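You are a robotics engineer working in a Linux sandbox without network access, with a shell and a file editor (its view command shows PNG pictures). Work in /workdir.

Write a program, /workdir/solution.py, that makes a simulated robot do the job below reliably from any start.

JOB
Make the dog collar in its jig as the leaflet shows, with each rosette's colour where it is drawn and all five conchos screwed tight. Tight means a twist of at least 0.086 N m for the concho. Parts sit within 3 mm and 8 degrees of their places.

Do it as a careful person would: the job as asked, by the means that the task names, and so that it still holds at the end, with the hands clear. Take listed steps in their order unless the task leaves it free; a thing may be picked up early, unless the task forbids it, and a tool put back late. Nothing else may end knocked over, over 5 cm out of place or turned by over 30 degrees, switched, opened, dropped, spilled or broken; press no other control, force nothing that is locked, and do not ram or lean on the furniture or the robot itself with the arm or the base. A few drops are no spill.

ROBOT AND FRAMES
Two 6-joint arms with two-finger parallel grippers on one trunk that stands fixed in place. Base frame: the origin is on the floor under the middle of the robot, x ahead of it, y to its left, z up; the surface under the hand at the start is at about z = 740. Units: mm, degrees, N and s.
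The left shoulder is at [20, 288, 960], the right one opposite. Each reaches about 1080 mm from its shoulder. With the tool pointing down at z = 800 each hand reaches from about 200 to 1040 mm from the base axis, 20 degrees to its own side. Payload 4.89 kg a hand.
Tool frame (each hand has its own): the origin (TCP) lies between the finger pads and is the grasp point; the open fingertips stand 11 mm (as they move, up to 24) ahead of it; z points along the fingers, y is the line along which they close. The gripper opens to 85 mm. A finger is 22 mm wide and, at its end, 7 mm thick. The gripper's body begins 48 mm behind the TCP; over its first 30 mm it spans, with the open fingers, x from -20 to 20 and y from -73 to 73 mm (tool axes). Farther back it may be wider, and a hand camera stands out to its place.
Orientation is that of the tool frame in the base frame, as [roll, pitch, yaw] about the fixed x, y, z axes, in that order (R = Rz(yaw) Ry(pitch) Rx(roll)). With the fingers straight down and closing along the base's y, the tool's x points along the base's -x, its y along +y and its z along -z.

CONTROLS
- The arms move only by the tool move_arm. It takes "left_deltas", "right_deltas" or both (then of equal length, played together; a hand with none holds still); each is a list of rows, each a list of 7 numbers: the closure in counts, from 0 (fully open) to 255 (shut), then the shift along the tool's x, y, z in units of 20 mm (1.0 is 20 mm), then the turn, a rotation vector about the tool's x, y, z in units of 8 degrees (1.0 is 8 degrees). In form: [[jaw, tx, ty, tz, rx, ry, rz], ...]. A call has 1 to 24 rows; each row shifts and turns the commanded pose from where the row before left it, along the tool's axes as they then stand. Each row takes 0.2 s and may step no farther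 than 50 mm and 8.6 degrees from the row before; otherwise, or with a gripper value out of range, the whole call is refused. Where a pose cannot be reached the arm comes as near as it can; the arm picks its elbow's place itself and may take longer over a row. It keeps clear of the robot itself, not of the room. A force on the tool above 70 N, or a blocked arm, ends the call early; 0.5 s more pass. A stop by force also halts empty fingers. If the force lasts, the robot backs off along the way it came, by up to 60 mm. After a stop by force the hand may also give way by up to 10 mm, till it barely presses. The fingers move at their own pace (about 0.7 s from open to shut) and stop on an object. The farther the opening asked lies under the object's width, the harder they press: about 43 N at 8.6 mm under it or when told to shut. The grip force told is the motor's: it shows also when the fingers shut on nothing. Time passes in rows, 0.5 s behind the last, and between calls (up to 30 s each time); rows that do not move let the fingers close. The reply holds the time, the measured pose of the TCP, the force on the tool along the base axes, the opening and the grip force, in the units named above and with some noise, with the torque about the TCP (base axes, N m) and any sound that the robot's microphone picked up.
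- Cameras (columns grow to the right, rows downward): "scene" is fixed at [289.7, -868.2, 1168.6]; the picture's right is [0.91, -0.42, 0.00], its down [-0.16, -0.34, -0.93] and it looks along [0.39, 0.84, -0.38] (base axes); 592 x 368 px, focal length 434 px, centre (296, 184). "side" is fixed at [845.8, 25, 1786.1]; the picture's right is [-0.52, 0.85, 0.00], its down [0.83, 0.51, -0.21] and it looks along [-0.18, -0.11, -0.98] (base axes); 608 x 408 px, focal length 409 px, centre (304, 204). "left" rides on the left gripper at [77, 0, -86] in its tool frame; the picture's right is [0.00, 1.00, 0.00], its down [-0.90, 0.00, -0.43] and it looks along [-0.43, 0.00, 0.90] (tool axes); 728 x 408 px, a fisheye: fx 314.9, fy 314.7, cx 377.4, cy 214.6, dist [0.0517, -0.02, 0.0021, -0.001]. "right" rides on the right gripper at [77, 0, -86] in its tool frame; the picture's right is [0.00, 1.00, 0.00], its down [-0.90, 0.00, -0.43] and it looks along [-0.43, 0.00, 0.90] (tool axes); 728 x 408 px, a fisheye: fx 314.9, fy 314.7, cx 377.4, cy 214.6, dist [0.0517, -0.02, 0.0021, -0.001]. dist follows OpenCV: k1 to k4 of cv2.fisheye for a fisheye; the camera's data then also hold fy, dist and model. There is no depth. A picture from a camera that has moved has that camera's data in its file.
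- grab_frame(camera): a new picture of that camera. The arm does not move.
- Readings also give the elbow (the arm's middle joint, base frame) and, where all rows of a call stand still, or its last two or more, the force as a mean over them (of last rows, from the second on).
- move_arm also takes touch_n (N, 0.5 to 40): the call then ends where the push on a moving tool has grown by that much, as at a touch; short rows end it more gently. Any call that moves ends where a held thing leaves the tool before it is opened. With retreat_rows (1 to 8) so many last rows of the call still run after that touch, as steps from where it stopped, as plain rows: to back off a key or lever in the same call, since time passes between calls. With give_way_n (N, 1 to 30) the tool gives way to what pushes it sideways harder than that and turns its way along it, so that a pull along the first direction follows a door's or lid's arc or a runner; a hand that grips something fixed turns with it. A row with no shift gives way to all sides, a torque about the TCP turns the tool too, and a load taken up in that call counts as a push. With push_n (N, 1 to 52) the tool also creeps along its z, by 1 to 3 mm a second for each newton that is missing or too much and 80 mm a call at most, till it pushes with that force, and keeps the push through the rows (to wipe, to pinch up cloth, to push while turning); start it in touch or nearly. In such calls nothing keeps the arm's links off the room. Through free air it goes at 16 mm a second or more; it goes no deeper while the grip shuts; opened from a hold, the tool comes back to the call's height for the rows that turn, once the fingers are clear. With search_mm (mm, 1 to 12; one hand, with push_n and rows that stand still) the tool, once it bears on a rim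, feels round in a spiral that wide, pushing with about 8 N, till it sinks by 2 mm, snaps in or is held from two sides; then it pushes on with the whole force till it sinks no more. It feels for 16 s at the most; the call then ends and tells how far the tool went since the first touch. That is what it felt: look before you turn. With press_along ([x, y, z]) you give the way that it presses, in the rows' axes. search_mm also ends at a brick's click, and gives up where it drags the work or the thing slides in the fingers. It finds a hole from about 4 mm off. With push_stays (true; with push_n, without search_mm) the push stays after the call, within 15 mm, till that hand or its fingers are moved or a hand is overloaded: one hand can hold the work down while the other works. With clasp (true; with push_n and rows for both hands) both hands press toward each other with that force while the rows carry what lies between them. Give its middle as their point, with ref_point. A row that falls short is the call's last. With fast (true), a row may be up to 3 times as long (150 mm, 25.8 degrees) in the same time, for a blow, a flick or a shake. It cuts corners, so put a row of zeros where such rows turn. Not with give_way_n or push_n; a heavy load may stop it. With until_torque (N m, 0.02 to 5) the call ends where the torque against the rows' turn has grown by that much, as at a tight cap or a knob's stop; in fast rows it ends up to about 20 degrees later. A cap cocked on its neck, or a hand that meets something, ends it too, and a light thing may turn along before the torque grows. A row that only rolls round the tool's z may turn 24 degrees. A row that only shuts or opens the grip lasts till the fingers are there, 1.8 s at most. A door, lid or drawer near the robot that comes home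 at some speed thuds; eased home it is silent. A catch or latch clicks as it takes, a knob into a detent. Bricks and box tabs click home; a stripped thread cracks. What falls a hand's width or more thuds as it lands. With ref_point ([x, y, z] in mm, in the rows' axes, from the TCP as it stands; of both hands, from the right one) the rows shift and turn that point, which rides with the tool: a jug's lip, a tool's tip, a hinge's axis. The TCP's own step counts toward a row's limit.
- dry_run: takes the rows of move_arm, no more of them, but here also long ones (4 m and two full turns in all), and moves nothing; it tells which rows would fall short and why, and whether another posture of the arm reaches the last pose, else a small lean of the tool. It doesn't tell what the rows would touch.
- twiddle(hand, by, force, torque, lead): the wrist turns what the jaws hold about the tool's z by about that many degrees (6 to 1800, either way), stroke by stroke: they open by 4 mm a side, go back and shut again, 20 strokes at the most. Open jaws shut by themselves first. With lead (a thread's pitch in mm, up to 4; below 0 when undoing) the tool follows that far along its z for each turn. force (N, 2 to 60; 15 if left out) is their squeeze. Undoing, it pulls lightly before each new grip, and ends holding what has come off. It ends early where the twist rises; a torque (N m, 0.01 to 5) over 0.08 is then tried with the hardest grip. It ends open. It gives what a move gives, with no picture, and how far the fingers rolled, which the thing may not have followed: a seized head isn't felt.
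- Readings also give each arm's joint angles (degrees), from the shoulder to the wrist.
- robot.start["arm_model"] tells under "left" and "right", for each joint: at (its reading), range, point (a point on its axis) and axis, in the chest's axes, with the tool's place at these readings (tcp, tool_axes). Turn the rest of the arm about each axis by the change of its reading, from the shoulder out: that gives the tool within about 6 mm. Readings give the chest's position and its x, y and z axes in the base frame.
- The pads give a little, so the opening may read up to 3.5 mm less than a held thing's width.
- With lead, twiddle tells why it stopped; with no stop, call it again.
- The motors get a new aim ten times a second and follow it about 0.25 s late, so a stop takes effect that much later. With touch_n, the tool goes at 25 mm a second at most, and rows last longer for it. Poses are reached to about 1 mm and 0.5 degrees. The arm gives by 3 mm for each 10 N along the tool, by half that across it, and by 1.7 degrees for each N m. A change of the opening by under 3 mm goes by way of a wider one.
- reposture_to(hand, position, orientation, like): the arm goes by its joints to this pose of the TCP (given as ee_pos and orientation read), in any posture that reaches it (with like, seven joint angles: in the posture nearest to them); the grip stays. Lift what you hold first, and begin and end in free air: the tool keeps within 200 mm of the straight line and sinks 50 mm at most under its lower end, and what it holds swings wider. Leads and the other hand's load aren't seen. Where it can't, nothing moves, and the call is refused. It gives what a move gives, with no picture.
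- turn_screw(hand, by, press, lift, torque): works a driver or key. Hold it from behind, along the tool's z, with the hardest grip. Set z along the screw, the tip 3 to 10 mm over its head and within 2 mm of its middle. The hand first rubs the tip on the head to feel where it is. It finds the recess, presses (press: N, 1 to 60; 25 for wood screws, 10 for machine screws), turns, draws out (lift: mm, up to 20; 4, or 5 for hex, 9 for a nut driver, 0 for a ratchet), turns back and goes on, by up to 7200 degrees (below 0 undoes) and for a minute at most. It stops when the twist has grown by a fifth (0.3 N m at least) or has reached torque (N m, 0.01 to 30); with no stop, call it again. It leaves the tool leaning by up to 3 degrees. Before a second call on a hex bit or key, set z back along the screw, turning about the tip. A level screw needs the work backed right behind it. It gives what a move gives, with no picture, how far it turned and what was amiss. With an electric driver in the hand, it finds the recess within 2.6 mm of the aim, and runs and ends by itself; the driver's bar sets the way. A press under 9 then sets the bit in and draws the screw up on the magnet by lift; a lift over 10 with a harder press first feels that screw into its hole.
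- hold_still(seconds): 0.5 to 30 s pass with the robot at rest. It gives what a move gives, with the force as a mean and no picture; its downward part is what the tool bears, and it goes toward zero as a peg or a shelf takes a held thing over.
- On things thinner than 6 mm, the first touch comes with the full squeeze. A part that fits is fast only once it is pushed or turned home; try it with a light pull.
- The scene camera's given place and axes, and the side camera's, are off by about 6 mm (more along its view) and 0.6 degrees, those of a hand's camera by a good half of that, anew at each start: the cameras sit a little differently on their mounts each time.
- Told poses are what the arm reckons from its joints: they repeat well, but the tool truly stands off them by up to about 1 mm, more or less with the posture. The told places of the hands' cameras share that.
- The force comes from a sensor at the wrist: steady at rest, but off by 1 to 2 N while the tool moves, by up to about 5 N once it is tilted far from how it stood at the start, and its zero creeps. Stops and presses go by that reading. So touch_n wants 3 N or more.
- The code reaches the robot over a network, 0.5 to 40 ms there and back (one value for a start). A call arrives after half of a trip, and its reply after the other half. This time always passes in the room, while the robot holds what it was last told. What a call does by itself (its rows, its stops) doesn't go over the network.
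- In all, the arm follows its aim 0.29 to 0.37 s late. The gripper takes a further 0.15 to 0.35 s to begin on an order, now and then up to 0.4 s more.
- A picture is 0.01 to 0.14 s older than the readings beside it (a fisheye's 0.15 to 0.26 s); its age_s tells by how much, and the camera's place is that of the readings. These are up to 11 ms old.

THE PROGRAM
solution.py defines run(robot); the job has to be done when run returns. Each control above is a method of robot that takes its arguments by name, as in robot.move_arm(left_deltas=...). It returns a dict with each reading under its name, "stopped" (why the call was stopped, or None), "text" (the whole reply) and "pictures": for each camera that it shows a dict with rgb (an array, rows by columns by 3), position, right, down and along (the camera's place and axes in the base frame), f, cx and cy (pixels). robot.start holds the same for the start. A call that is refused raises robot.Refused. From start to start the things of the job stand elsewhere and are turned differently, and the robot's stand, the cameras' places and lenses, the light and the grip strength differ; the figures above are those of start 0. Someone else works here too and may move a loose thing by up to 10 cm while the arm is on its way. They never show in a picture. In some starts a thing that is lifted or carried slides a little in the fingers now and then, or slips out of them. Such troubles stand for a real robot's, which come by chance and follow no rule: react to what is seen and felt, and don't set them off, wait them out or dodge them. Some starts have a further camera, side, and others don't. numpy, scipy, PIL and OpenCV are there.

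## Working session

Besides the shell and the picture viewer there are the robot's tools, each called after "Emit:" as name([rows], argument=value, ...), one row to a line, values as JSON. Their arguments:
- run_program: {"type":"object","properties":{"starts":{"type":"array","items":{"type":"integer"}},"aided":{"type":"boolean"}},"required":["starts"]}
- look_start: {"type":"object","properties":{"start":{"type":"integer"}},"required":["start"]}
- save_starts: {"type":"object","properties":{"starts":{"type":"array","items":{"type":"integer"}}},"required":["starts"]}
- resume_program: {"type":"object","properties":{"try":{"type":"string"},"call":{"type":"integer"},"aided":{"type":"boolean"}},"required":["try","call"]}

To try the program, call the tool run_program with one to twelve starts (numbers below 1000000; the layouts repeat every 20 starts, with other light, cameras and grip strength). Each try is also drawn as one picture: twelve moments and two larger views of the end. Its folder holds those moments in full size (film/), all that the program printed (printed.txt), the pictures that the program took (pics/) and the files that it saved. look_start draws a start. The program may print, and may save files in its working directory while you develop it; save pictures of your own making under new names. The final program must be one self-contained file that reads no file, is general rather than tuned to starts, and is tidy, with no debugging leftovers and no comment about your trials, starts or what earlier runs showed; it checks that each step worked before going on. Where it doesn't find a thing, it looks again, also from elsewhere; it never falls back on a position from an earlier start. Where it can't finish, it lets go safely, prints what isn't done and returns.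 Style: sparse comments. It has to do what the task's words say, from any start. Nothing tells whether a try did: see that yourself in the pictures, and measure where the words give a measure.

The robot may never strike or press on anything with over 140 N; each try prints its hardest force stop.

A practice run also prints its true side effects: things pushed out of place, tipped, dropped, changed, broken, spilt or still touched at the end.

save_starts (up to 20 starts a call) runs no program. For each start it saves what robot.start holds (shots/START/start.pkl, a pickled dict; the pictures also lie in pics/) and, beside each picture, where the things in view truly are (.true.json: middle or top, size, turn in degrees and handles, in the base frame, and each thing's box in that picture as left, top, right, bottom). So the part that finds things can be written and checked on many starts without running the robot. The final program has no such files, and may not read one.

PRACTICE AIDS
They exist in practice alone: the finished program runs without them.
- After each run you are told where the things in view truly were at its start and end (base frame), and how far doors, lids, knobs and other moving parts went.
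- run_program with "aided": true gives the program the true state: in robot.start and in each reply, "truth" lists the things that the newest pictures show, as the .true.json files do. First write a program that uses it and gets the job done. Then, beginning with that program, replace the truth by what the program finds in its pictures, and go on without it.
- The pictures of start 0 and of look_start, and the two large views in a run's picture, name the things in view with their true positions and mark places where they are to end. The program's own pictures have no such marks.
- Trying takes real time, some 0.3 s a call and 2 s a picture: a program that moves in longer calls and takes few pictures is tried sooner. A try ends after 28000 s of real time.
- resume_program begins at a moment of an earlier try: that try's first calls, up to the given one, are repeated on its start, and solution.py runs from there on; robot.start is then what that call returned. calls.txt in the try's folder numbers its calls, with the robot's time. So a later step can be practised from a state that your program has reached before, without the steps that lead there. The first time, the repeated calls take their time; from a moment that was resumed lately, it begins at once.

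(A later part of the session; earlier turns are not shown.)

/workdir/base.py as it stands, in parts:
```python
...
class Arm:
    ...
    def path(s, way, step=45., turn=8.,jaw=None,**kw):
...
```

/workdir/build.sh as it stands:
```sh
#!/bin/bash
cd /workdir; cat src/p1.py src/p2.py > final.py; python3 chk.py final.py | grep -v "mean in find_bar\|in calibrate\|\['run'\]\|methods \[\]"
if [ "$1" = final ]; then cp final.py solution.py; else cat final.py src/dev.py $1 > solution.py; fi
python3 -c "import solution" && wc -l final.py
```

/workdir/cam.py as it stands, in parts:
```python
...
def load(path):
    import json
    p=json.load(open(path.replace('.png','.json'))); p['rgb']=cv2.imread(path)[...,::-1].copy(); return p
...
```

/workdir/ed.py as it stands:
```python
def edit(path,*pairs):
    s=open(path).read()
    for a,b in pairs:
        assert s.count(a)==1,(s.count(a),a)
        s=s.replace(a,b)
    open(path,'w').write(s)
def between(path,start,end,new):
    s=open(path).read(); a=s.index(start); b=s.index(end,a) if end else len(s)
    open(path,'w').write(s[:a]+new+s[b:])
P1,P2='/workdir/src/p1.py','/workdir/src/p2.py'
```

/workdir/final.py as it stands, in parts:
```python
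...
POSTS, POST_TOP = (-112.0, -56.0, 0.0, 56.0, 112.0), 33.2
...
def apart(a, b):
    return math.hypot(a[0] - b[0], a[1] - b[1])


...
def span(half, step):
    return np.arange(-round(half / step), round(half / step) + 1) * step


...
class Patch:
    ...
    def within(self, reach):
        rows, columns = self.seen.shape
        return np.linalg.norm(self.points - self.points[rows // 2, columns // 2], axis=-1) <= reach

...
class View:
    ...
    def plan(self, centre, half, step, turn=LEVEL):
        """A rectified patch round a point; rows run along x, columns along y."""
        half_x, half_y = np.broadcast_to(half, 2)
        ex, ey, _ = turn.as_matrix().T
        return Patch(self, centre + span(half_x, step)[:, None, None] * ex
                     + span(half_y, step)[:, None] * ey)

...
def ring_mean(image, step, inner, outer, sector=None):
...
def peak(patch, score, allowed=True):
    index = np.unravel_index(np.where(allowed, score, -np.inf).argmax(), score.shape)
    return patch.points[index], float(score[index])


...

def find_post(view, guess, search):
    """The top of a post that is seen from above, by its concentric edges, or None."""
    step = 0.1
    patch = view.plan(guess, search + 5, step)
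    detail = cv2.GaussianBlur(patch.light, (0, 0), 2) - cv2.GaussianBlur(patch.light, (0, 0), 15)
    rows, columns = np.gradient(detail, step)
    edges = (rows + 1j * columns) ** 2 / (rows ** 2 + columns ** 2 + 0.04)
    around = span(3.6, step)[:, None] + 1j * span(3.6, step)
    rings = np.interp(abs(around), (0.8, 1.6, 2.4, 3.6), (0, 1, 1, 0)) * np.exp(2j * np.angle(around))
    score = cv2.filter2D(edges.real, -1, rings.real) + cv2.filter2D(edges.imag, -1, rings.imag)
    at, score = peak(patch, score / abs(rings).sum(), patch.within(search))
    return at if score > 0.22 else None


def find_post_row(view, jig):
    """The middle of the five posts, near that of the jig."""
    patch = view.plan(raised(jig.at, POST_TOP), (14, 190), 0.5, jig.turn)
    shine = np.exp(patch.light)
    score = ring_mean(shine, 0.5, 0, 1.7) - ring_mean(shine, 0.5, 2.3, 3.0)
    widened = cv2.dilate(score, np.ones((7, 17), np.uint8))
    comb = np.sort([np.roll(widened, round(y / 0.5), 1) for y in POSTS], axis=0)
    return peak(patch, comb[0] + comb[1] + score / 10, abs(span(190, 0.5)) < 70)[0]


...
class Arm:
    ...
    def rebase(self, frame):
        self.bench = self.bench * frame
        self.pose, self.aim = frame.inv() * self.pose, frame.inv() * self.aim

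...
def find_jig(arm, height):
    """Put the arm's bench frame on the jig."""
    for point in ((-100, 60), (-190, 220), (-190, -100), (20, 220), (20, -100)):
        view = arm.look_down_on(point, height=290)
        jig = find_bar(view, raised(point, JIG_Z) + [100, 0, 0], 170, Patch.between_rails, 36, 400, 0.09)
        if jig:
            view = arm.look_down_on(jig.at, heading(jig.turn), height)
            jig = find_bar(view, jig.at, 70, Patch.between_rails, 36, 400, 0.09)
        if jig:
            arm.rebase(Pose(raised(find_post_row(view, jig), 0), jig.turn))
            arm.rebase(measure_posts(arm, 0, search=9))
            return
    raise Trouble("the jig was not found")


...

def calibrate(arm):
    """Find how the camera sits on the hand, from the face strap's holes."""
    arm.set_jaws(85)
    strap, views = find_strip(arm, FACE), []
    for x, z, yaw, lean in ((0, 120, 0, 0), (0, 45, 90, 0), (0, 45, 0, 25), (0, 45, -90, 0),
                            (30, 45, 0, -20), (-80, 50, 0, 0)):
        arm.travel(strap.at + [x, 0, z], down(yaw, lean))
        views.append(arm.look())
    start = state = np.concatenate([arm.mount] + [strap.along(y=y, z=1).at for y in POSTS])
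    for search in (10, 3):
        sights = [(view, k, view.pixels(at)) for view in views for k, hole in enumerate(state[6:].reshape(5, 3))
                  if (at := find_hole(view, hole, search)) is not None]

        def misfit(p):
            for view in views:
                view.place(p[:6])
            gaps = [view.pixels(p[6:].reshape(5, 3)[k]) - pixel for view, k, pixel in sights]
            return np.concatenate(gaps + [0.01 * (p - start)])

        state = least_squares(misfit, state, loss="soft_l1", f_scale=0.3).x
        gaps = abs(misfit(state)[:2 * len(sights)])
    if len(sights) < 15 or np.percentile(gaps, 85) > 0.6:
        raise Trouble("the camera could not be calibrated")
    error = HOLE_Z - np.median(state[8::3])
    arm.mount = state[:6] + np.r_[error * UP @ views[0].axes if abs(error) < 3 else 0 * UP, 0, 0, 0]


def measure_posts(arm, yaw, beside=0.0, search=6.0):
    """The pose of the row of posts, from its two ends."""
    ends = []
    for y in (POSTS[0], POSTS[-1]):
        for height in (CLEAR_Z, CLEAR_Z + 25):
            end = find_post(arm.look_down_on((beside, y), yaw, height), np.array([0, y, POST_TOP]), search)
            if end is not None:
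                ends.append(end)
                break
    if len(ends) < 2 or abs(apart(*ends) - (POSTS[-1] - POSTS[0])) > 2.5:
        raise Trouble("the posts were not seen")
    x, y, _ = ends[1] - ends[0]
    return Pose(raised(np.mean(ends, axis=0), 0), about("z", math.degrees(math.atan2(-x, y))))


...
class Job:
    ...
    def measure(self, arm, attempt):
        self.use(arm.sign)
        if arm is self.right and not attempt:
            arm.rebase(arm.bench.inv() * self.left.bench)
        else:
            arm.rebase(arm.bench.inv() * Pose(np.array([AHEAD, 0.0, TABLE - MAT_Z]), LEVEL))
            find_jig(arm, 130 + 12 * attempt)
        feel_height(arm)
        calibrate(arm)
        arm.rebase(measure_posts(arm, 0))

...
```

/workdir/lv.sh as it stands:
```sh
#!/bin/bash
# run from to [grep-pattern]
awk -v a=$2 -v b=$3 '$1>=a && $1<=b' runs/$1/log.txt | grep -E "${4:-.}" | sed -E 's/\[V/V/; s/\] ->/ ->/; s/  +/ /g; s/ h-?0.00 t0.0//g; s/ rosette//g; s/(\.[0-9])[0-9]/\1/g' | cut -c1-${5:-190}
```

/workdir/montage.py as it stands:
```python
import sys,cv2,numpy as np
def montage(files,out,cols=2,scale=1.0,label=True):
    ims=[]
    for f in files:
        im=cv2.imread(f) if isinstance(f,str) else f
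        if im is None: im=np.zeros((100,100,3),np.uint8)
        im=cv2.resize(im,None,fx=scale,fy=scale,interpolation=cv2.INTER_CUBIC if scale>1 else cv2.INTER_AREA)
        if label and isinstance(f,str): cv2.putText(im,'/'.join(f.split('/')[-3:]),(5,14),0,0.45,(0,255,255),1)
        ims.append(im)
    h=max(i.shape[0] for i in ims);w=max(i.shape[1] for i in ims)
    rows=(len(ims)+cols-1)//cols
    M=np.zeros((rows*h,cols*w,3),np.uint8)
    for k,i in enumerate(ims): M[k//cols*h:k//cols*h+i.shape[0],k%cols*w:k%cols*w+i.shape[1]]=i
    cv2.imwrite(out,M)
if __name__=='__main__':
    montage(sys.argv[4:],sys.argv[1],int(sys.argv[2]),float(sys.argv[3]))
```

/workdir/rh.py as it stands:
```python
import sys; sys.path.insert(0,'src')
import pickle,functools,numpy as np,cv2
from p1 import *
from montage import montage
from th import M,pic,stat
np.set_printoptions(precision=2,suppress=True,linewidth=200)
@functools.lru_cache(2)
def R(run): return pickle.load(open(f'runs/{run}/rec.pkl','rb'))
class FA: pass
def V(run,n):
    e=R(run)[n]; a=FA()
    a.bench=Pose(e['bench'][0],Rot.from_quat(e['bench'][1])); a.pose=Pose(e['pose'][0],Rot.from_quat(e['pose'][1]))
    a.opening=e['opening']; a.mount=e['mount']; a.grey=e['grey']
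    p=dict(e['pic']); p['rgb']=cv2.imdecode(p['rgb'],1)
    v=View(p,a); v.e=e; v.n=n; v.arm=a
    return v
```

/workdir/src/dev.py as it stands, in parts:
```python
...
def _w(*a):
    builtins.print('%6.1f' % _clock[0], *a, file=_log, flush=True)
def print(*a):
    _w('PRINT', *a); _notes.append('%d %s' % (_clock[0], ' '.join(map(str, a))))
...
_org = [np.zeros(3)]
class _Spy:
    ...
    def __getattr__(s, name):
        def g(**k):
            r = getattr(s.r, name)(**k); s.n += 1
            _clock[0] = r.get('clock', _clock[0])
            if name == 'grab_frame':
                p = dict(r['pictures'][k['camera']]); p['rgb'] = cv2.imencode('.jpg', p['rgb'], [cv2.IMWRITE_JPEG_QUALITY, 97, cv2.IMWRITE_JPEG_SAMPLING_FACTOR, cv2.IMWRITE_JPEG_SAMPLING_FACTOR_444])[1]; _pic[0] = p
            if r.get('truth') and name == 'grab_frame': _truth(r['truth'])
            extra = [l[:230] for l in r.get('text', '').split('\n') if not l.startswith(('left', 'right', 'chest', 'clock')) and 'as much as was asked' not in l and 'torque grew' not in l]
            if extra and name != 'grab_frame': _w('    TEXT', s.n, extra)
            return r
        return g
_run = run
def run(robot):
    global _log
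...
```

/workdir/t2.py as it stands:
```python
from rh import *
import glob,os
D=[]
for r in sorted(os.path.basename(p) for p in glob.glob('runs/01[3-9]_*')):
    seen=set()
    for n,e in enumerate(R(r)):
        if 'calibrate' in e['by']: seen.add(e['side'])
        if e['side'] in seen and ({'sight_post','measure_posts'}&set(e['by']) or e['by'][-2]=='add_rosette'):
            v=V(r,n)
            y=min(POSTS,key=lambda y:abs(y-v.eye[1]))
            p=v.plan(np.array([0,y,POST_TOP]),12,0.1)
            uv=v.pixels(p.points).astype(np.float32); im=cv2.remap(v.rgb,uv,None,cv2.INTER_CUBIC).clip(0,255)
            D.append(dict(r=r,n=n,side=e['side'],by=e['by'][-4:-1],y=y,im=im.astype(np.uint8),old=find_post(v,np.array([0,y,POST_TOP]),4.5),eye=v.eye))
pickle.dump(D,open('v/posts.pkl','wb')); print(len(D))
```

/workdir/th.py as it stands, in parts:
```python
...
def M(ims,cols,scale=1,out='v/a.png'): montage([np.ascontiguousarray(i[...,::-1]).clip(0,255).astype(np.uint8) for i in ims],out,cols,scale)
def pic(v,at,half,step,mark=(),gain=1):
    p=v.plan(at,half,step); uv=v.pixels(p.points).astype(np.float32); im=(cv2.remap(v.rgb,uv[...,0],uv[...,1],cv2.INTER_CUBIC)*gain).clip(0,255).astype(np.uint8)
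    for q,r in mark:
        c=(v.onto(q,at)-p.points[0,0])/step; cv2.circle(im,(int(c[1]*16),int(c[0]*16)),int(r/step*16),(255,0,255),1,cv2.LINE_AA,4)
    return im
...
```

Emit:
run_program(starts=[5,6,7,9,11,13], aided=true)

```text
start 5: the program ran to its end; ended at 385 s after 255 calls; force stops 0; side effects: none; picture: runs/016_start5/film.png
truly, at the start (base frame, mm): face strap middle [620.0, -45.0, 764.0], turned -90.0 degrees; inlay strip middle [680.0, -45.0, 763.0], turned -90.0 degrees; large rosette middle [650.0, 285.0, 763.0], turned -90.0 degrees; large rosette middle [575.0, -305.0, 763.0], turned -90.0 degrees; large rosette middle [505.0, 285.0, 763.0], turned -90.0 degrees; large rosette middle [575.0, -375.0, 763.0], turned -90.0 degrees; large rosette middle [575.0, 215.0, 763.0], turned -90.0 degrees; small rosette middle [505.0, -305.0, 762.0], turned -90.0 degrees; small rosette middle [505.0, 215.0, 762.0], turned -90.0 degrees; small rosette middle [650.0, -375.0, 762.0], turned -90.0 degrees; small rosette middle [575.0, 285.0, 762.0], turned -90.0 degrees; small rosette middle [505.0, -375.0, 762.0], turned -90.0 degrees; concho middle [484.0, 96.0, 757.0], turned -43.0 degrees; concho middle [490.0, -67.0, 757.0], turned -63.0 degrees; concho middle [577.0, -161.0, 757.0], turned -96.0 degrees; concho middle [749.0, -154.0, 745.0], turned -166.0 degrees
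truly, at the end (base frame, mm): face strap middle [535.0, -45.0, 770.0], turned -90.0 degrees; inlay strip middle [558.0, -45.0, 769.0], turned -90.0 degrees; large rosette middle [650.0, 285.0, 763.0], turned -90.0 degrees; large rosette middle [575.0, -305.0, 763.0], turned -90.0 degrees; large rosette middle [505.0, 285.0, 763.0], turned -90.0 degrees; large rosette middle [575.0, -375.0, 763.0], turned -90.0 degrees; large rosette middle [575.0, 215.0, 763.0], turned -90.0 degrees; small rosette middle [505.0, -305.0, 762.0], turned -90.0 degrees; small rosette middle [505.0, 215.0, 762.0], turned -90.0 degrees; small rosette middle [650.0, -375.0, 762.0], turned -90.0 degrees; small rosette middle [575.0, 285.0, 762.0], turned -90.0 degrees; small rosette middle [505.0, -375.0, 762.0], turned -90.0 degrees; concho middle [484.0, 96.0, 757.0], turned -43.0 degrees; concho middle [490.0, -67.0, 757.0], turned -63.0 degrees; concho middle [577.0, -161.0, 757.0], turned -96.0 degrees; concho middle [749.0, -154.0, 745.0], turned -166.0 degrees
162 the face strap: it slipped out | 233 the inlay strip: it slipped out | 262 the inlay strip: the fingers found no room beside the inlay strip | 290 the inlay strip: the fingers found no room beside the inlay strip | 318 the inlay strip: the fingers found no room beside the inlay strip | 347 the inlay strip: the fingers found no room beside the inlay strip | 375 the inlay strip: the fingers found no room beside the inlay strip | 384 Not done: the inlay strip, large rosette 1 (cream), large rosette 2 (teal), large rosette 3 (cream), large rosette 4 (teal), large rosette 5 (cream), small rosette 1 (teal), small rosette 2 (red), small rosette 3 (red), small rosette 4 (red), small rosette 5 (teal), concho 1, concho 2, concho 3,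 concho 4, concho 5

start 6: the program ran to its end; ended at 363 s after 251 calls; force stops 0; side effects: none; picture: runs/016_start6/film.png
truly, at the start (base frame, mm): face strap middle [570.0, -45.0, 764.0], turned -90.0 degrees; inlay strip middle [630.0, -45.0, 763.0], turned -90.0 degrees; large rosette middle [600.0, 285.0, 763.0], turned -90.0 degrees; large rosette middle [525.0, -305.0, 763.0], turned -90.0 degrees; large rosette middle [455.0, 285.0, 763.0], turned -90.0 degrees; large rosette middle [525.0, -375.0, 763.0], turned -90.0 degrees; large rosette middle [525.0, 215.0, 763.0], turned -90.0 degrees; small rosette middle [455.0, -305.0, 762.0], turned -90.0 degrees; small rosette middle [455.0, 215.0, 762.0], turned -90.0 degrees; small rosette middle [600.0, -375.0, 762.0], turned -90.0 degrees; small rosette middle [525.0, 285.0, 762.0], turned -90.0 degrees; small rosette middle [455.0, -375.0, 762.0], turned -90.0 degrees; concho middle [396.0, 87.0, 745.0], turned -76.0 degrees; concho middle [388.0, -77.0, 745.0], turned 54.0 degrees; concho middle [645.0, 201.0, 757.0], turned -41.0 degrees; concho middle [567.0, -254.0, 757.0], turned 166.0 degrees
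truly, at the end (base frame, mm): face strap middle [486.0, -45.0, 770.0], turned -90.0 degrees; inlay strip middle [509.0, -45.0, 769.0], turned -90.0 degrees; large rosette middle [600.0, 285.0, 763.0], turned -90.0 degrees; large rosette middle [525.0, -305.0, 763.0], turned -90.0 degrees; large rosette middle [455.0, 285.0, 763.0], turned -90.0 degrees; large rosette middle [525.0, -375.0, 763.0], turned -90.0 degrees; large rosette middle [525.0, 215.0, 763.0], turned -90.0 degrees; small rosette middle [455.0, -305.0, 762.0], turned -90.0 degrees; small rosette middle [455.0, 215.0, 762.0], turned -90.0 degrees; small rosette middle [600.0, -375.0, 762.0], turned -90.0 degrees; small rosette middle [525.0, 285.0, 762.0], turned -90.0 degrees; small rosette middle [455.0, -375.0, 762.0], turned -90.0 degrees; concho middle [396.0, 87.0, 745.0], turned -76.0 degrees; concho middle [388.0, -77.0, 745.0], turned 54.0 degrees; concho middle [645.0, 201.0, 757.0], turned -41.0 degrees; concho middle [567.0, -254.0, 757.0], turned 166.0 degrees
213 the inlay strip: it slipped out | 246 the inlay strip: the inlay strip is not in the fingers | 280 the inlay strip: the inlay strip is not in the fingers | 314 the inlay strip: the inlay strip is not in the fingers | 342 the inlay strip: the fingers found no room beside the inlay strip | 354 the inlay strip: the posts were not seen | 362 Not done: the inlay strip, large rosette 1 (cream), large rosette 2 (teal), large rosette 3 (cream), large rosette 4 (teal), large rosette 5 (cream), small rosette 1 (teal), small rosette 2 (red), small rosette 3 (red), small rosette 4 (red), small rosette 5 (teal), concho 1, concho 2, concho 3, concho 4, concho 5

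start 7: the program ran to its end; ended at 359 s after 254 calls; force stops 0; side effects: none; picture: runs/016_start7/film.png
truly, at the start (base frame, mm): face strap middle [520.0, 155.0, 764.0], turned -90.0 degrees; inlay strip middle [580.0, 155.0, 763.0], turned -90.0 degrees; large rosette middle [550.0, 485.0, 763.0], turned -90.0 degrees; large rosette middle [475.0, -105.0, 763.0], turned -90.0 degrees; large rosette middle [405.0, 485.0, 763.0], turned -90.0 degrees; large rosette middle [475.0, -175.0, 763.0], turned -90.0 degrees; large rosette middle [475.0, 415.0, 763.0], turned -90.0 degrees; small rosette middle [405.0, -105.0, 762.0], turned -90.0 degrees; small rosette middle [405.0, 415.0, 762.0], turned -90.0 degrees; small rosette middle [550.0, -175.0, 762.0], turned -90.0 degrees; small rosette middle [475.0, 485.0, 762.0], turned -90.0 degrees; small rosette middle [405.0, -175.0, 762.0], turned -90.0 degrees; concho middle [667.0, 401.0, 745.0], turned 167.0 degrees; concho middle [605.0, 404.0, 757.0], turned 156.0 degrees; concho middle [481.0, 363.0, 757.0], turned -19.0 degrees; concho middle [388.0, 177.0, 757.0], turned 114.0 degrees
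truly, at the end (base frame, mm): face strap middle [446.0, 155.0, 782.0], turned -90.0 degrees; inlay strip middle [577.0, 155.0, 763.0], turned -90.0 degrees; large rosette middle [546.0, 485.0, 763.0], turned -90.0 degrees; large rosette middle [473.0, -105.0, 763.0], turned -90.0 degrees; large rosette middle [401.0, 485.0, 763.0], turned -90.0 degrees; large rosette middle [473.0, -175.0, 763.0], turned -90.0 degrees; large rosette middle [471.0, 415.0, 763.0], turned -90.0 degrees; small rosette middle [403.0, -105.0, 762.0], turned -90.0 degrees; small rosette middle [401.0, 415.0, 762.0], turned -90.0 degrees; small rosette middle [548.0, -175.0, 762.0], turned -90.0 degrees; small rosette middle [471.0, 485.0, 762.0], turned -90.0 degrees; small rosette middle [403.0, -175.0, 762.0], turned -90.0 degrees; concho middle [667.0, 401.0, 745.0], turned 167.0 degrees; concho middle [601.0, 404.0, 757.0], turned 156.0 degrees; concho middle [477.0, 363.0, 757.0], turned -19.0 degrees; concho middle [385.0, 177.0, 757.0], turned 114.0 degrees
162 the face strap: it slipped out | 199 the face strap: the face strap was not found | 234 the face strap: the face strap is not in the fingers | 271 the face strap: the face strap was not found | 309 the face strap: the face strap was not found | 350 the face strap: the face strap was not found | 359 Not done: the face strap, the inlay strip, large rosette 1 (cream), large rosette 2 (teal), large rosette 3 (cream), large rosette 4 (teal), large rosette 5 (cream), small rosette 1 (teal), small rosette 2 (red), small rosette 3 (red), small rosette 4 (red), small rosette 5 (teal), concho 1, concho 2, concho 3, concho 4, concho 5

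start 9: the program ran to its end; ended at 311 s after 208 calls; force stops 0; side effects: none; picture: runs/016_start9/film.png
truly, at the start (base frame, mm): face strap middle [520.0, 105.0, 764.0], turned -90.0 degrees; inlay strip middle [580.0, 105.0, 763.0], turned -90.0 degrees; large rosette middle [550.0, 435.0, 763.0], turned -90.0 degrees; large rosette middle [475.0, -155.0, 763.0], turned -90.0 degrees; large rosette middle [405.0, 435.0, 763.0], turned -90.0 degrees; large rosette middle [475.0, -225.0, 763.0], turned -90.0 degrees; large rosette middle [475.0, 365.0, 763.0], turned -90.0 degrees; small rosette middle [405.0, -155.0, 762.0], turned -90.0 degrees; small rosette middle [405.0, 365.0, 762.0], turned -90.0 degrees; small rosette middle [550.0, -225.0, 762.0], turned -90.0 degrees; small rosette middle [475.0, 435.0, 762.0], turned -90.0 degrees; small rosette middle [405.0, -225.0, 762.0], turned -90.0 degrees; concho middle [489.0, 306.0, 757.0], turned -33.0 degrees; concho middle [343.0, 419.0, 745.0], turned -21.0 degrees; concho middle [466.0, 519.0, 745.0], turned -113.0 degrees; concho middle [389.0, 109.0, 757.0], turned -176.0 degrees
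truly, at the end (base frame, mm): face strap middle [458.0, 105.0, 770.0], turned -90.0 degrees; inlay strip middle [580.0, 105.0, 763.0], turned -90.0 degrees; large rosette middle [550.0, 435.0, 763.0], turned -90.0 degrees; large rosette middle [475.0, -155.0, 763.0], turned -90.0 degrees; large rosette middle [405.0, 435.0, 763.0], turned -90.0 degrees; large rosette middle [475.0, -225.0, 763.0], turned -90.0 degrees; large rosette middle [475.0, 365.0, 763.0], turned -90.0 degrees; small rosette middle [405.0, -155.0, 762.0], turned -90.0 degrees; small rosette middle [405.0, 365.0, 762.0], turned -90.0 degrees; small rosette middle [550.0, -225.0, 762.0], turned -90.0 degrees; small rosette middle [475.0, 435.0, 762.0], turned -90.0 degrees; small rosette middle [405.0, -225.0, 762.0], turned -90.0 degrees; concho middle [489.0, 306.0, 757.0], turned -33.0 degrees; concho middle [343.0, 419.0, 745.0], turned -21.0 degrees; concho middle [466.0, 519.0, 745.0], turned -113.0 degrees; concho middle [389.0, 109.0, 757.0], turned -176.0 degrees
163 the face strap: it slipped out | 191 the face strap: the fingers found no room beside the face strap | 218 the face strap: the fingers found no room beside the face strap | 246 the face strap: the fingers found no room beside the face strap | 274 the face strap: the fingers found no room beside the face strap | 302 the face strap: the fingers found no room beside the face strap | 311 Not done: the face strap, the inlay strip, large rosette 1 (cream), large rosette 2 (teal), large rosette 3 (cream), large rosette 4 (teal), large rosette 5 (cream), small rosette 1 (teal), small rosette 2 (red), small rosette 3 (red), small rosette 4 (red), small rosette 5 (teal), concho 1, concho 2, concho 3, concho 4, concho 5

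start 11: the program ran to its end; ended at 702 s after 480 calls; force stops 0; side effects: none; picture: runs/016_start11/film.png
truly, at the start (base frame, mm): face strap middle [620.0, 55.0, 764.0], turned -90.0 degrees; inlay strip middle [680.0, 55.0, 763.0], turned -90.0 degrees; large rosette middle [650.0, 385.0, 763.0], turned -90.0 degrees; large rosette middle [575.0, -205.0, 763.0], turned -90.0 degrees; large rosette middle [505.0, 385.0, 763.0], turned -90.0 degrees; large rosette middle [575.0, -275.0, 763.0], turned -90.0 degrees; large rosette middle [575.0, 315.0, 763.0], turned -90.0 degrees; small rosette middle [505.0, -205.0, 762.0], turned -90.0 degrees; small rosette middle [505.0, 315.0, 762.0], turned -90.0 degrees; small rosette middle [650.0, -275.0, 762.0], turned -90.0 degrees; small rosette middle [575.0, 385.0, 762.0], turned -90.0 degrees; small rosette middle [505.0, -275.0, 762.0], turned -90.0 degrees; concho middle [433.0, 393.0, 745.0], turned 158.0 degrees; concho middle [428.0, 349.0, 745.0], turned -95.0 degrees; concho middle [670.0, 307.0, 757.0], turned -77.0 degrees; concho middle [458.0, -363.0, 745.0], turned 15.0 degrees
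truly, at the end (base frame, mm): face strap middle [534.0, 55.0, 770.0], turned -90.0 degrees; inlay strip middle [535.0, 55.0, 772.0], turned -90.0 degrees; large rosette middle [650.0, 385.0, 763.0], turned -90.0 degrees; large rosette middle [585.0, 3.0, 754.0], turned -35.0 degrees; large rosette middle [535.0, -57.0, 775.0], turned -89.0 degrees; large rosette middle [535.0, -1.0, 775.0], turned -90.0 degrees; large rosette middle [535.0, 56.0, 775.0], turned -89.0 degrees; small rosette middle [505.0, -205.0, 762.0], turned -90.0 degrees; small rosette middle [505.0, 315.0, 762.0], turned -90.0 degrees; small rosette middle [650.0, -275.0, 762.0], turned -90.0 degrees; small rosette middle [575.0, 385.0, 762.0], turned -90.0 degrees; small rosette middle [505.0, -275.0, 762.0], turned -90.0 degrees; concho middle [433.0, 393.0, 745.0], turned 158.0 degrees; concho middle [428.0, 349.0, 745.0], turned -95.0 degrees; concho middle [670.0, 307.0, 757.0], turned -76.0 degrees; concho middle [458.0, -363.0, 745.0], turned 15.0 degrees
167 the face strap: it slipped out | 386 large rosette 4 (teal): it slipped out | 448 large rosette 4 (teal): the large rosette is not in the fingers | 509 large rosette 4 (teal): the fingers found no room beside the large rosette | 568 large rosette 4 (teal): the fingers found no room beside the large rosette | 629 large rosette 4 (teal): the fingers found no room beside the large rosette | 692 large rosette 4 (teal): the fingers found no room beside the large rosette | 702 Not done: large rosette 4 (teal), large rosette 5 (cream), small rosette 1 (teal), small rosette 2 (red), small rosette 3 (red), small rosette 4 (red), small rosette 5 (teal), concho 1, concho 2, concho 3, concho 4, concho 5

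start 13: the program ran to its end; ended at 414 s after 283 calls; force stops 0; side effects: none; picture: runs/016_start13/film.png
truly, at the start (base frame, mm): face strap middle [520.0, 105.0, 764.0], turned -90.0 degrees; inlay strip middle [580.0, 105.0, 763.0], turned -90.0 degrees; large rosette middle [550.0, 435.0, 763.0], turned -90.0 degrees; large rosette middle [475.0, -155.0, 763.0], turned -90.0 degrees; large rosette middle [405.0, 435.0, 763.0], turned -90.0 degrees; large rosette middle [475.0, -225.0, 763.0], turned -90.0 degrees; large rosette middle [475.0, 365.0, 763.0], turned -90.0 degrees; small rosette middle [405.0, -155.0, 762.0], turned -90.0 degrees; small rosette middle [405.0, 365.0, 762.0], turned -90.0 degrees; small rosette middle [550.0, -225.0, 762.0], turned -90.0 degrees; small rosette middle [475.0, 435.0, 762.0], turned -90.0 degrees; small rosette middle [405.0, -225.0, 762.0], turned -90.0 degrees; concho middle [661.0, 143.0, 745.0], turned 170.0 degrees; concho middle [626.0, 480.0, 745.0], turned 171.0 degrees; concho middle [482.0, 303.0, 757.0], turned -41.0 degrees; concho middle [639.0, 76.0, 745.0], turned -76.0 degrees
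truly, at the end (base frame, mm): face strap middle [482.0, 39.0, 754.0], turned -90.0 degrees; inlay strip middle [580.0, 105.0, 763.0], turned -90.0 degrees; large rosette middle [550.0, 435.0, 763.0], turned -90.0 degrees; large rosette middle [475.0, -155.0, 763.0], turned -90.0 degrees; large rosette middle [405.0, 435.0, 763.0], turned -90.0 degrees; large rosette middle [475.0, -225.0, 763.0], turned -90.0 degrees; large rosette middle [475.0, 365.0, 763.0], turned -90.0 degrees; small rosette middle [405.0, -155.0, 762.0], turned -90.0 degrees; small rosette middle [405.0, 365.0, 762.0], turned -90.0 degrees; small rosette middle [550.0, -225.0, 762.0], turned -90.0 degrees; small rosette middle [475.0, 435.0, 762.0], turned -90.0 degrees; small rosette middle [405.0, -225.0, 762.0], turned -90.0 degrees; concho middle [661.0, 143.0, 745.0], turned 170.0 degrees; concho middle [626.0, 480.0, 745.0], turned 171.0 degrees; concho middle [482.0, 303.0, 757.0], turned -41.0 degrees; concho middle [639.0, 76.0, 745.0], turned -76.0 degrees
76 measuring with the left hand: the posts were not seen | 236 the face strap: it slipped out | 274 the face strap: the face strap was not found | 313 the face strap: the face strap was not found | 347 the face strap: the fingers found no room beside the face strap | 376 the face strap: the fingers found no room beside the face strap | 404 the face strap: the fingers found no room beside the face strap | 413 Not done: the face strap, the inlay strip, large rosette 1 (cream), large rosette 2 (teal), large rosette 3 (cream), large rosette 4 (teal), large rosette 5 (cream), small rosette 1 (teal), small rosette 2 (red), small rosette 3 (red), small rosette 4 (red), small rosette 5 (teal), concho 1, concho 2, concho 3, concho 4, concho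 5
```

```bash
cd /workdir && ./lv.sh 016_start13 60 80 "find_post|mount" 120; ./lv.sh 016_start11 380 515 "FAULT|TRUTH|fit_rosette|lower|closed|leads" 170; ./lv.sh 016_start7 150 240 "FAULT|TRUTH|fit_strip|lower|closed" 170; ./lv.sh 016_start6 205 250 "FAULT|TRUTH|fit_strip|lower|closed" 170; cat > t1.py <<'E'
from rh import *
def last(r,f): return [n for n,e in enumerate(R(r)) if f in e['by']]
r='016_start13'
ims=[pic(V(r,n),np.array([0,V(r,n).eye[1].round(),33.2]),15,0.1) for n in (11,12,13)]
r='016_start11'; n=last(r,'fetch_rosette')[-2]; ims.append(pic(V(r,n),np.array([50,-52,3.]),60,0.4))
r='016_start13'; n=last(r,'find_strip')[-1]; ims.append(pic(V(r,n),np.array([85,-60,10.]),105,0.7))
M(ims,5)
E
python3 t1.py
```

```text
 63.0 mount [-2.6, -36.1, -116.3, -0.1, 0.0, 0.1] P([442.3, 107.7, 752.1] h-0.0 t0.0)
 67.6 find_post V11 [ 0. -112. 33.2] 6.0 -> None
 70.4 find_post V12 [ 0. -112. 33.2] 6.0 -> None
 74.0 find_post V13 [ 0. 112. 33.2] 6.0 -> None
 76.7 find_post V14 [ 0. 112. 33.2] 6.0 -> None
 382.4 closed 38.5
 386.5 FAULT drop large P([69.7, 34.2, 75.9] h14.9 t0.1)
 391.6 TRUTH large[49,-74,7] y-55 t17
 427.5 leads [L([-32.0, -260.0] 1.0 [small teal]) L([114.0, -331.0] 1.0 [small red]) L([-32.0, -330.0] 1.0 [small teal]) L([-31.0, 260.0] 1.0 [small red]) L([39.0, 330.0]
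 441.8 fit_rosette [V61 V62] large teal P([48.8, -76.0, 10.0]) -> P([49.2, -74.2, 6.9] h5.6 t14.4)
 446.4 lower True 28.2 P([50.2, -74.1, 27.8] h-9.2 t0.1) 49.9
 454.7 TRUTH large[50,-52,2] y-35 t0
 490.6 leads [L([-32.0, -260.0] 1.0 [small teal]) L([113.0, -330.0] 1.0 [small red]) L([-32.0, -331.0] 1.0 [small teal]) L([-32.0, 261.0] 1.0 [small red]) L([38.0, 330.0]
 504.9 fit_rosette [V72 V73] large teal P([48.2, -45.5, 10.0]) -> P([49.8, -51.7, 3.8] h-4.9 t7.8)
 509.0 lower False 22.9 P([50.0, -51.6, 31.1] h10.0 t0.1) 49.9
 154.0 lower True 31.2 P([85.1, 0.3, 31.0] h-89.9 t0.1) 38.1
 156.4 closed 28.0
 159.0 TRUTH face [22,0,48] y-90 t0
 162.9 FAULT drop face strap P([0.2, 0.8, 61.2] h-89.9 t0.1)
 168.3 TRUTH face [12,0,26] y-90 t40
 183.4 fit_strip V30 face strap P([15.3, -18.9, 13.0] h-2.0 t0.0) -> None
 187.1 fit_strip V31 face strap P([14.0, 38.0, 13.0]) -> None
 191.2 fit_strip V32 face strap P([14.0, -38.0, 13.0]) -> None
 199.3 fit_strip V34 face strap P([-20.0, 44.0, 13.0]) -> None
 221.4 fit_strip V39 face strap P([14.1, 3.1, 13.0] h-2.0 t0.0) -> None
 225.1 fit_strip V40 face strap P([14.0, 38.0, 13.0]) -> P([11.2, 28.7, 21.8] h0.0 t0.0)
 232.6 lower True 41.4 P([10.7, 28.5, 41.9] h-89.8 t0.1) 38.1
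 206.5 closed 15.0
 209.5 TRUTH inlay[23,1,46] y-90 t0
 213.3 FAULT drop inlay strip P([1.0, -0.8, 62.0] h-90.3 t0.0)
 218.8 TRUTH inlay[16,0,20] y-90 t157
 230.3 fit_strip V35 inlay strip P([36.0, 18.0, 13.0]) -> None
 234.0 fit_strip V36 inlay strip P([16.0, -4.0, 13.0]) -> None
 237.8 fit_strip V37 inlay strip P([14.0, 38.0, 13.0]) -> P([15.7, 33.4, 25.8] h0.1 t0.0)
 245.5 lower True 46.6 P([15.6, 33.0, 47.1] h-90.0 t0.0) 24.8
```

View /workdir/v/a.png

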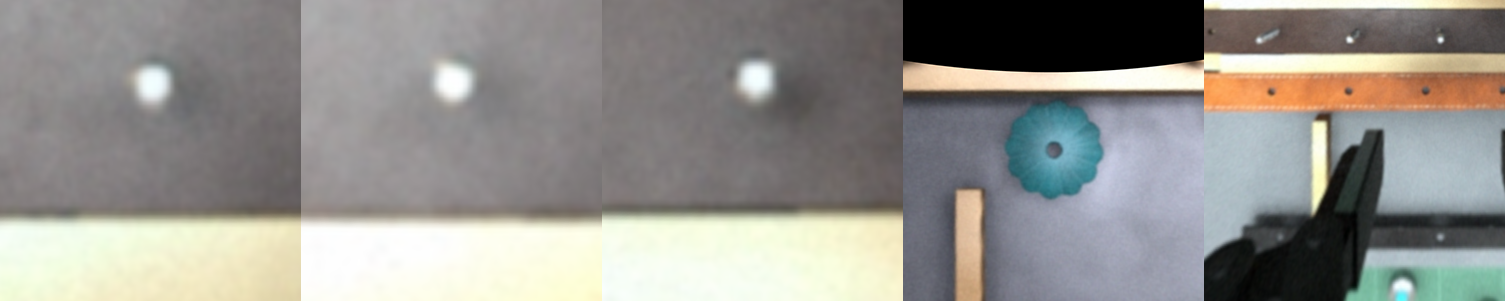

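```bash
cd /workdir && python3 - <<'E'
from ed import *
edit(P2,('arm.rebase(measure_posts(arm, 0, search=9))','arm.rebase(measure_posts(arm, 0))'),
('def measure_posts(arm, yaw, beside=0.0, search=6.0):','def measure_posts(arm, yaw, beside=0.0):'),
('np.array([0, y, POST_TOP]), search)\n            if end','np.array([0, y, POST_TOP]), 12)\n            if end'))
edit('src/dev.py',('''            if extra and name != 'grab_frame': _w('    TEXT', s.n, extra)
''','''            if extra and name != 'grab_frame': _w('    TEXT', s.n, extra)
            if name == 'move_arm' and 'left the tool' in str(r['stopped']):
                side = 'left' if 'left_deltas' in k else 'right'
                _w('SLIP', len(k[side + '_deltas']), np.array(r[side + '_ee_pos']) - _org[0], r[side + '_opening'], [f.name for f in traceback.extract_stack()[-9:-1] if f.name != 'g'])
'''))
E
cat > t1.py <<'E'
from rh import *
import glob,os,re
for r in sorted(os.path.basename(p) for p in glob.glob('runs/01[46]_*')):
    out=[]
    for n,e in enumerate(R(r)):
        if 'measure_posts' in e['by']:
            v=V(r,n); y=112*np.sign(v.eye[1]); a,b=(find_post(v,np.array([0,y,POST_TOP]),s) for s in (6,12))
            if a is None or b is None or apart(a,b)>0.2: out.append((n,a,b))
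    print(r,out)
E
python3 t1.py; ./build.sh
```

```text
014_start0 []
014_start1 []
014_start10 []
014_start12 []
014_start18 []
014_start3 []
014_start4 []
014_start8 [(11, array([  -5.9, -112.3,   33.2]), array([  -6.1, -112.3,   33.2]))]
016_start11 []
016_start13 [(11, None, array([  -6.6, -114.7,   33.2])), (12, None, array([  -6.8, -114.8,   33.2])), (13, None, array([ -7.1, 109.4,  33.2])), (14, None, array([ -7.1, 109.4,  33.2]))]
016_start5 []
016_start6 [(23, None, None), (56, None, None), (57, None, None)]
016_start7 [(26, array([  -0.9, -111.9,   33.2]), array([  12. , -112. ,   33.2])), (59, None, None)]
016_start9 []
unused local widened in find_post_row
1148 final.py
```

```bash
cd /workdir && python3 - <<'E'
from ed import *
edit(P2,('            arm.rebase(measure_posts(arm, 0))','            arm.rebase(measure_posts(arm, 0, search=12))'),
('        calibrate(arm)\n        arm.rebase(measure_posts(arm, 0))','        calibrate(arm)\n        arm.rebase(measure_posts(arm, 0, search=12))'),
('def measure_posts(arm, yaw, beside=0.0):','def measure_posts(arm, yaw, beside=0.0, search=5.0):'),
('np.array([0, y, POST_TOP]), 12)\n            if end','np.array([0, y, POST_TOP]), search)\n            if end'))
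E
./build.sh; ./lv.sh 016_start6 130 150 "find_post" 120; cat > t1.py <<'E'
from rh import *
r='016_start6'
M([pic(V(r,n),np.array([0,112*np.sign(V(r,n).eye[1]),33.2]),15,0.1,gain=2) for n in (22,23,24,56,57)],5)
E
python3 t1.py
```

```text
unused local widened in find_post_row
1148 final.py
 137.1 find_post V22 [ 0. -112. 33.2] 6.0 -> [ 0.2 -112.2 33.2]
 140.6 find_post V23 [ 0. 112. 33.2] 6.0 -> None
 143.3 find_post V24 [ 0. 112. 33.2] 6.0 -> [ 1. 111.8 33.2]
```

View /workdir/v/a.png

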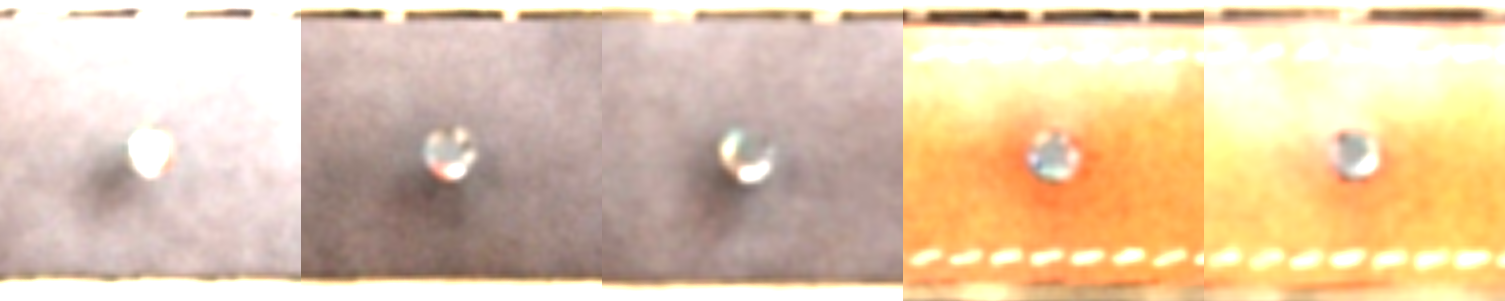

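```bash
cd /workdir && sed -i "s/01\[3-9\]_\*/01[346]_*/" t2.py && python3 t2.py && cat > t1.py <<'E'
from rh import *
D=[d for d in pickle.load(open('v/posts.pkl','rb')) if not(d['r']=='013_start22' and d['n']<38) and not (d['r'][:3]=='016' and d['n']>25 and d['r'] not in('016_start6','016_start11'))]
step=0.1
around = span(5, step)[:, None] + 1j * span(5, step)
rings = np.interp(abs(around), (0.8, 1.6, 2.4, 3.6), (0, 1, 1, 0)) * np.exp(2j * np.angle(around)); rings/=abs(rings).sum()
def sc(im,cw,aw,eps):
    logs=np.log(im.astype(np.float32)+10); L=logs.mean(-1)
    lay=[L,cw*(logs[...,0]-logs[...,1]),cw*(logs[...,2]-logs[...,1])]
    g=[]
    for a in lay:
        r,c=np.gradient(cv2.GaussianBlur(a,(0,0),2)-cv2.GaussianBlur(a,(0,0),15),step); g.append(r+1j*c)
    g=np.array(g); en=(abs(g)**2).sum(0); e=(g**2).sum(0)/(en+eps**2); act=en/(en+eps**2)
    s=cv2.filter2D(e.real,-1,rings.real)+cv2.filter2D(e.imag,-1,rings.imag)
    if aw: s=s+aw*(ring_mean(act,step,0,2.8)-ring_mean(act,step,3.8,5))
    return s
xx,yy=np.meshgrid(span(12,step),span(12,step),indexing='ij')
for P in ((0,0,.2),(0.6,0,.2),(0.6,0.5,.2),(0.6,0.5,.15),(0.6,1,.15),(1,0.5,.2)):
    df=[]
    for d in D:
        s=sc(d['im'],*P); m=np.hypot(xx,yy)<9
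        i=np.unravel_index(np.where(m,s,-9).argmax(),s.shape); d['new']=np.array([xx[i],yy[i]]); d['s']=s[i]
        far=(np.hypot(xx-xx[i],yy-yy[i])>4.5)&(np.hypot(xx,yy)<9); d['f']=s[far].max()
        if P[0]==0: d['ref']=d['new']
        df.append(np.linalg.norm(d['new']-d['ref']))
    print(P,np.percentile(df,[50,90,99,100]),np.sort([d['s'] for d in D])[:6],np.sort([d['f'] for d in D])[-4:],np.sort([d['s']/max(d['f'],.01) for d in D])[:3])
E
python3 t1.py
```

```text
454
(0, 0, 0.2) [0. 0. 0. 0.] [0.16 0.19 0.21 0.23 0.25 0.26] [0.14 0.14 0.15 0.18] [2.08 2.28 2.41]
(0.6, 0, 0.2) [0.   0.1  0.22 0.73] [0.18 0.23 0.24 0.26 0.27 0.28] [0.16 0.17 0.18 0.2 ] [2.12 2.45 2.93]
(0.6, 0.5, 0.2) [0.1  0.14 0.41 0.72] [0.44 0.45 0.48 0.49 0.52 0.52] [0.19 0.2  0.23 0.3 ] [2.79 3.   3.05]
(0.6, 0.5, 0.15) [0.1  0.14 0.36 0.72] [0.48 0.5  0.52 0.54 0.56 0.57] [0.24 0.26 0.28 0.39] [2.31 2.42 2.45]
(0.6, 1, 0.15) [0.1  0.22 0.45 0.78] [0.73 0.76 0.78 0.79 0.81 0.82] [0.33 0.34 0.35 0.54] [2.18 2.61 2.81]
(1, 0.5, 0.2) [0.1  0.2  0.41 0.86] [0.44 0.48 0.51 0.52 0.53 0.54] [0.2  0.21 0.25 0.28] [2.97 3.   3.06]
```

```bash
cd /workdir && python3 - <<'E'
from ed import *
between(P1,'def find_post(view, guess, search):','def find_post_row','''def find_post(view, guess, search):
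    """The top of a post that is seen from above, by its concentric edges, or None."""
    step = 0.1
    patch = view.plan(guess, search + 5, step)
    layers = np.dstack([patch.light, 0.6 * patch.chroma.real, 0.6 * patch.chroma.imag])
    detail = cv2.GaussianBlur(layers, (0, 0), 2) - cv2.GaussianBlur(layers, (0, 0), 15)
    rows, columns = np.gradient(detail, step, axis=(0, 1))
    energy = (rows ** 2 + columns ** 2).sum(-1)
    edges, busy = ((rows + 1j * columns) ** 2).sum(-1) / (energy + 0.04), energy / (energy + 0.04)
    around = span(3.6, step)[:, None] + 1j * span(3.6, step)
    rings = np.interp(abs(around), (0.8, 1.6, 2.4, 3.6), (0, 1, 1, 0)) * np.exp(2j * np.angle(around))
    rings /= abs(rings).sum()
    score = cv2.filter2D(edges.real, -1, rings.real) + cv2.filter2D(edges.imag, -1, rings.imag)
    score += (ring_mean(busy, step, 0, 2.8) - ring_mean(busy, step, 3.8, 5)) / 2
    at, score = peak(patch, score, patch.within(search))
    return at if score > 0.33 else None


''')
E
cat > t1.py <<'E'
from rh import *
for r,ns in (('016_start6',(22,23,24,56,57)),('014_start4',(22,23,28,52,53))):
    print([find_post(V(r,n),np.array([0,112*np.sign(V(r,n).eye[1]),33.2]),5) for n in ns])
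E
python3 t1.py; ./build.sh
```

```text
[array([   0.2, -112.1,   33.2]), array([  0.7, 111.8,  33.2]), array([  1. , 111.6,  33.2]), array([  0.9, 112.2,  33.2]), array([  0.3, 112.1,  33.2])]
[array([  -0.1, -112.7,   33.2]), array([  0.4, 111.6,  33.2]), array([  0.6, 111.5,  33.2]), array([  0.7, 111.1,  33.2]), array([ -0.5, 112.1,  33.2])]
unused local widened in find_post_row
1152 final.py
```

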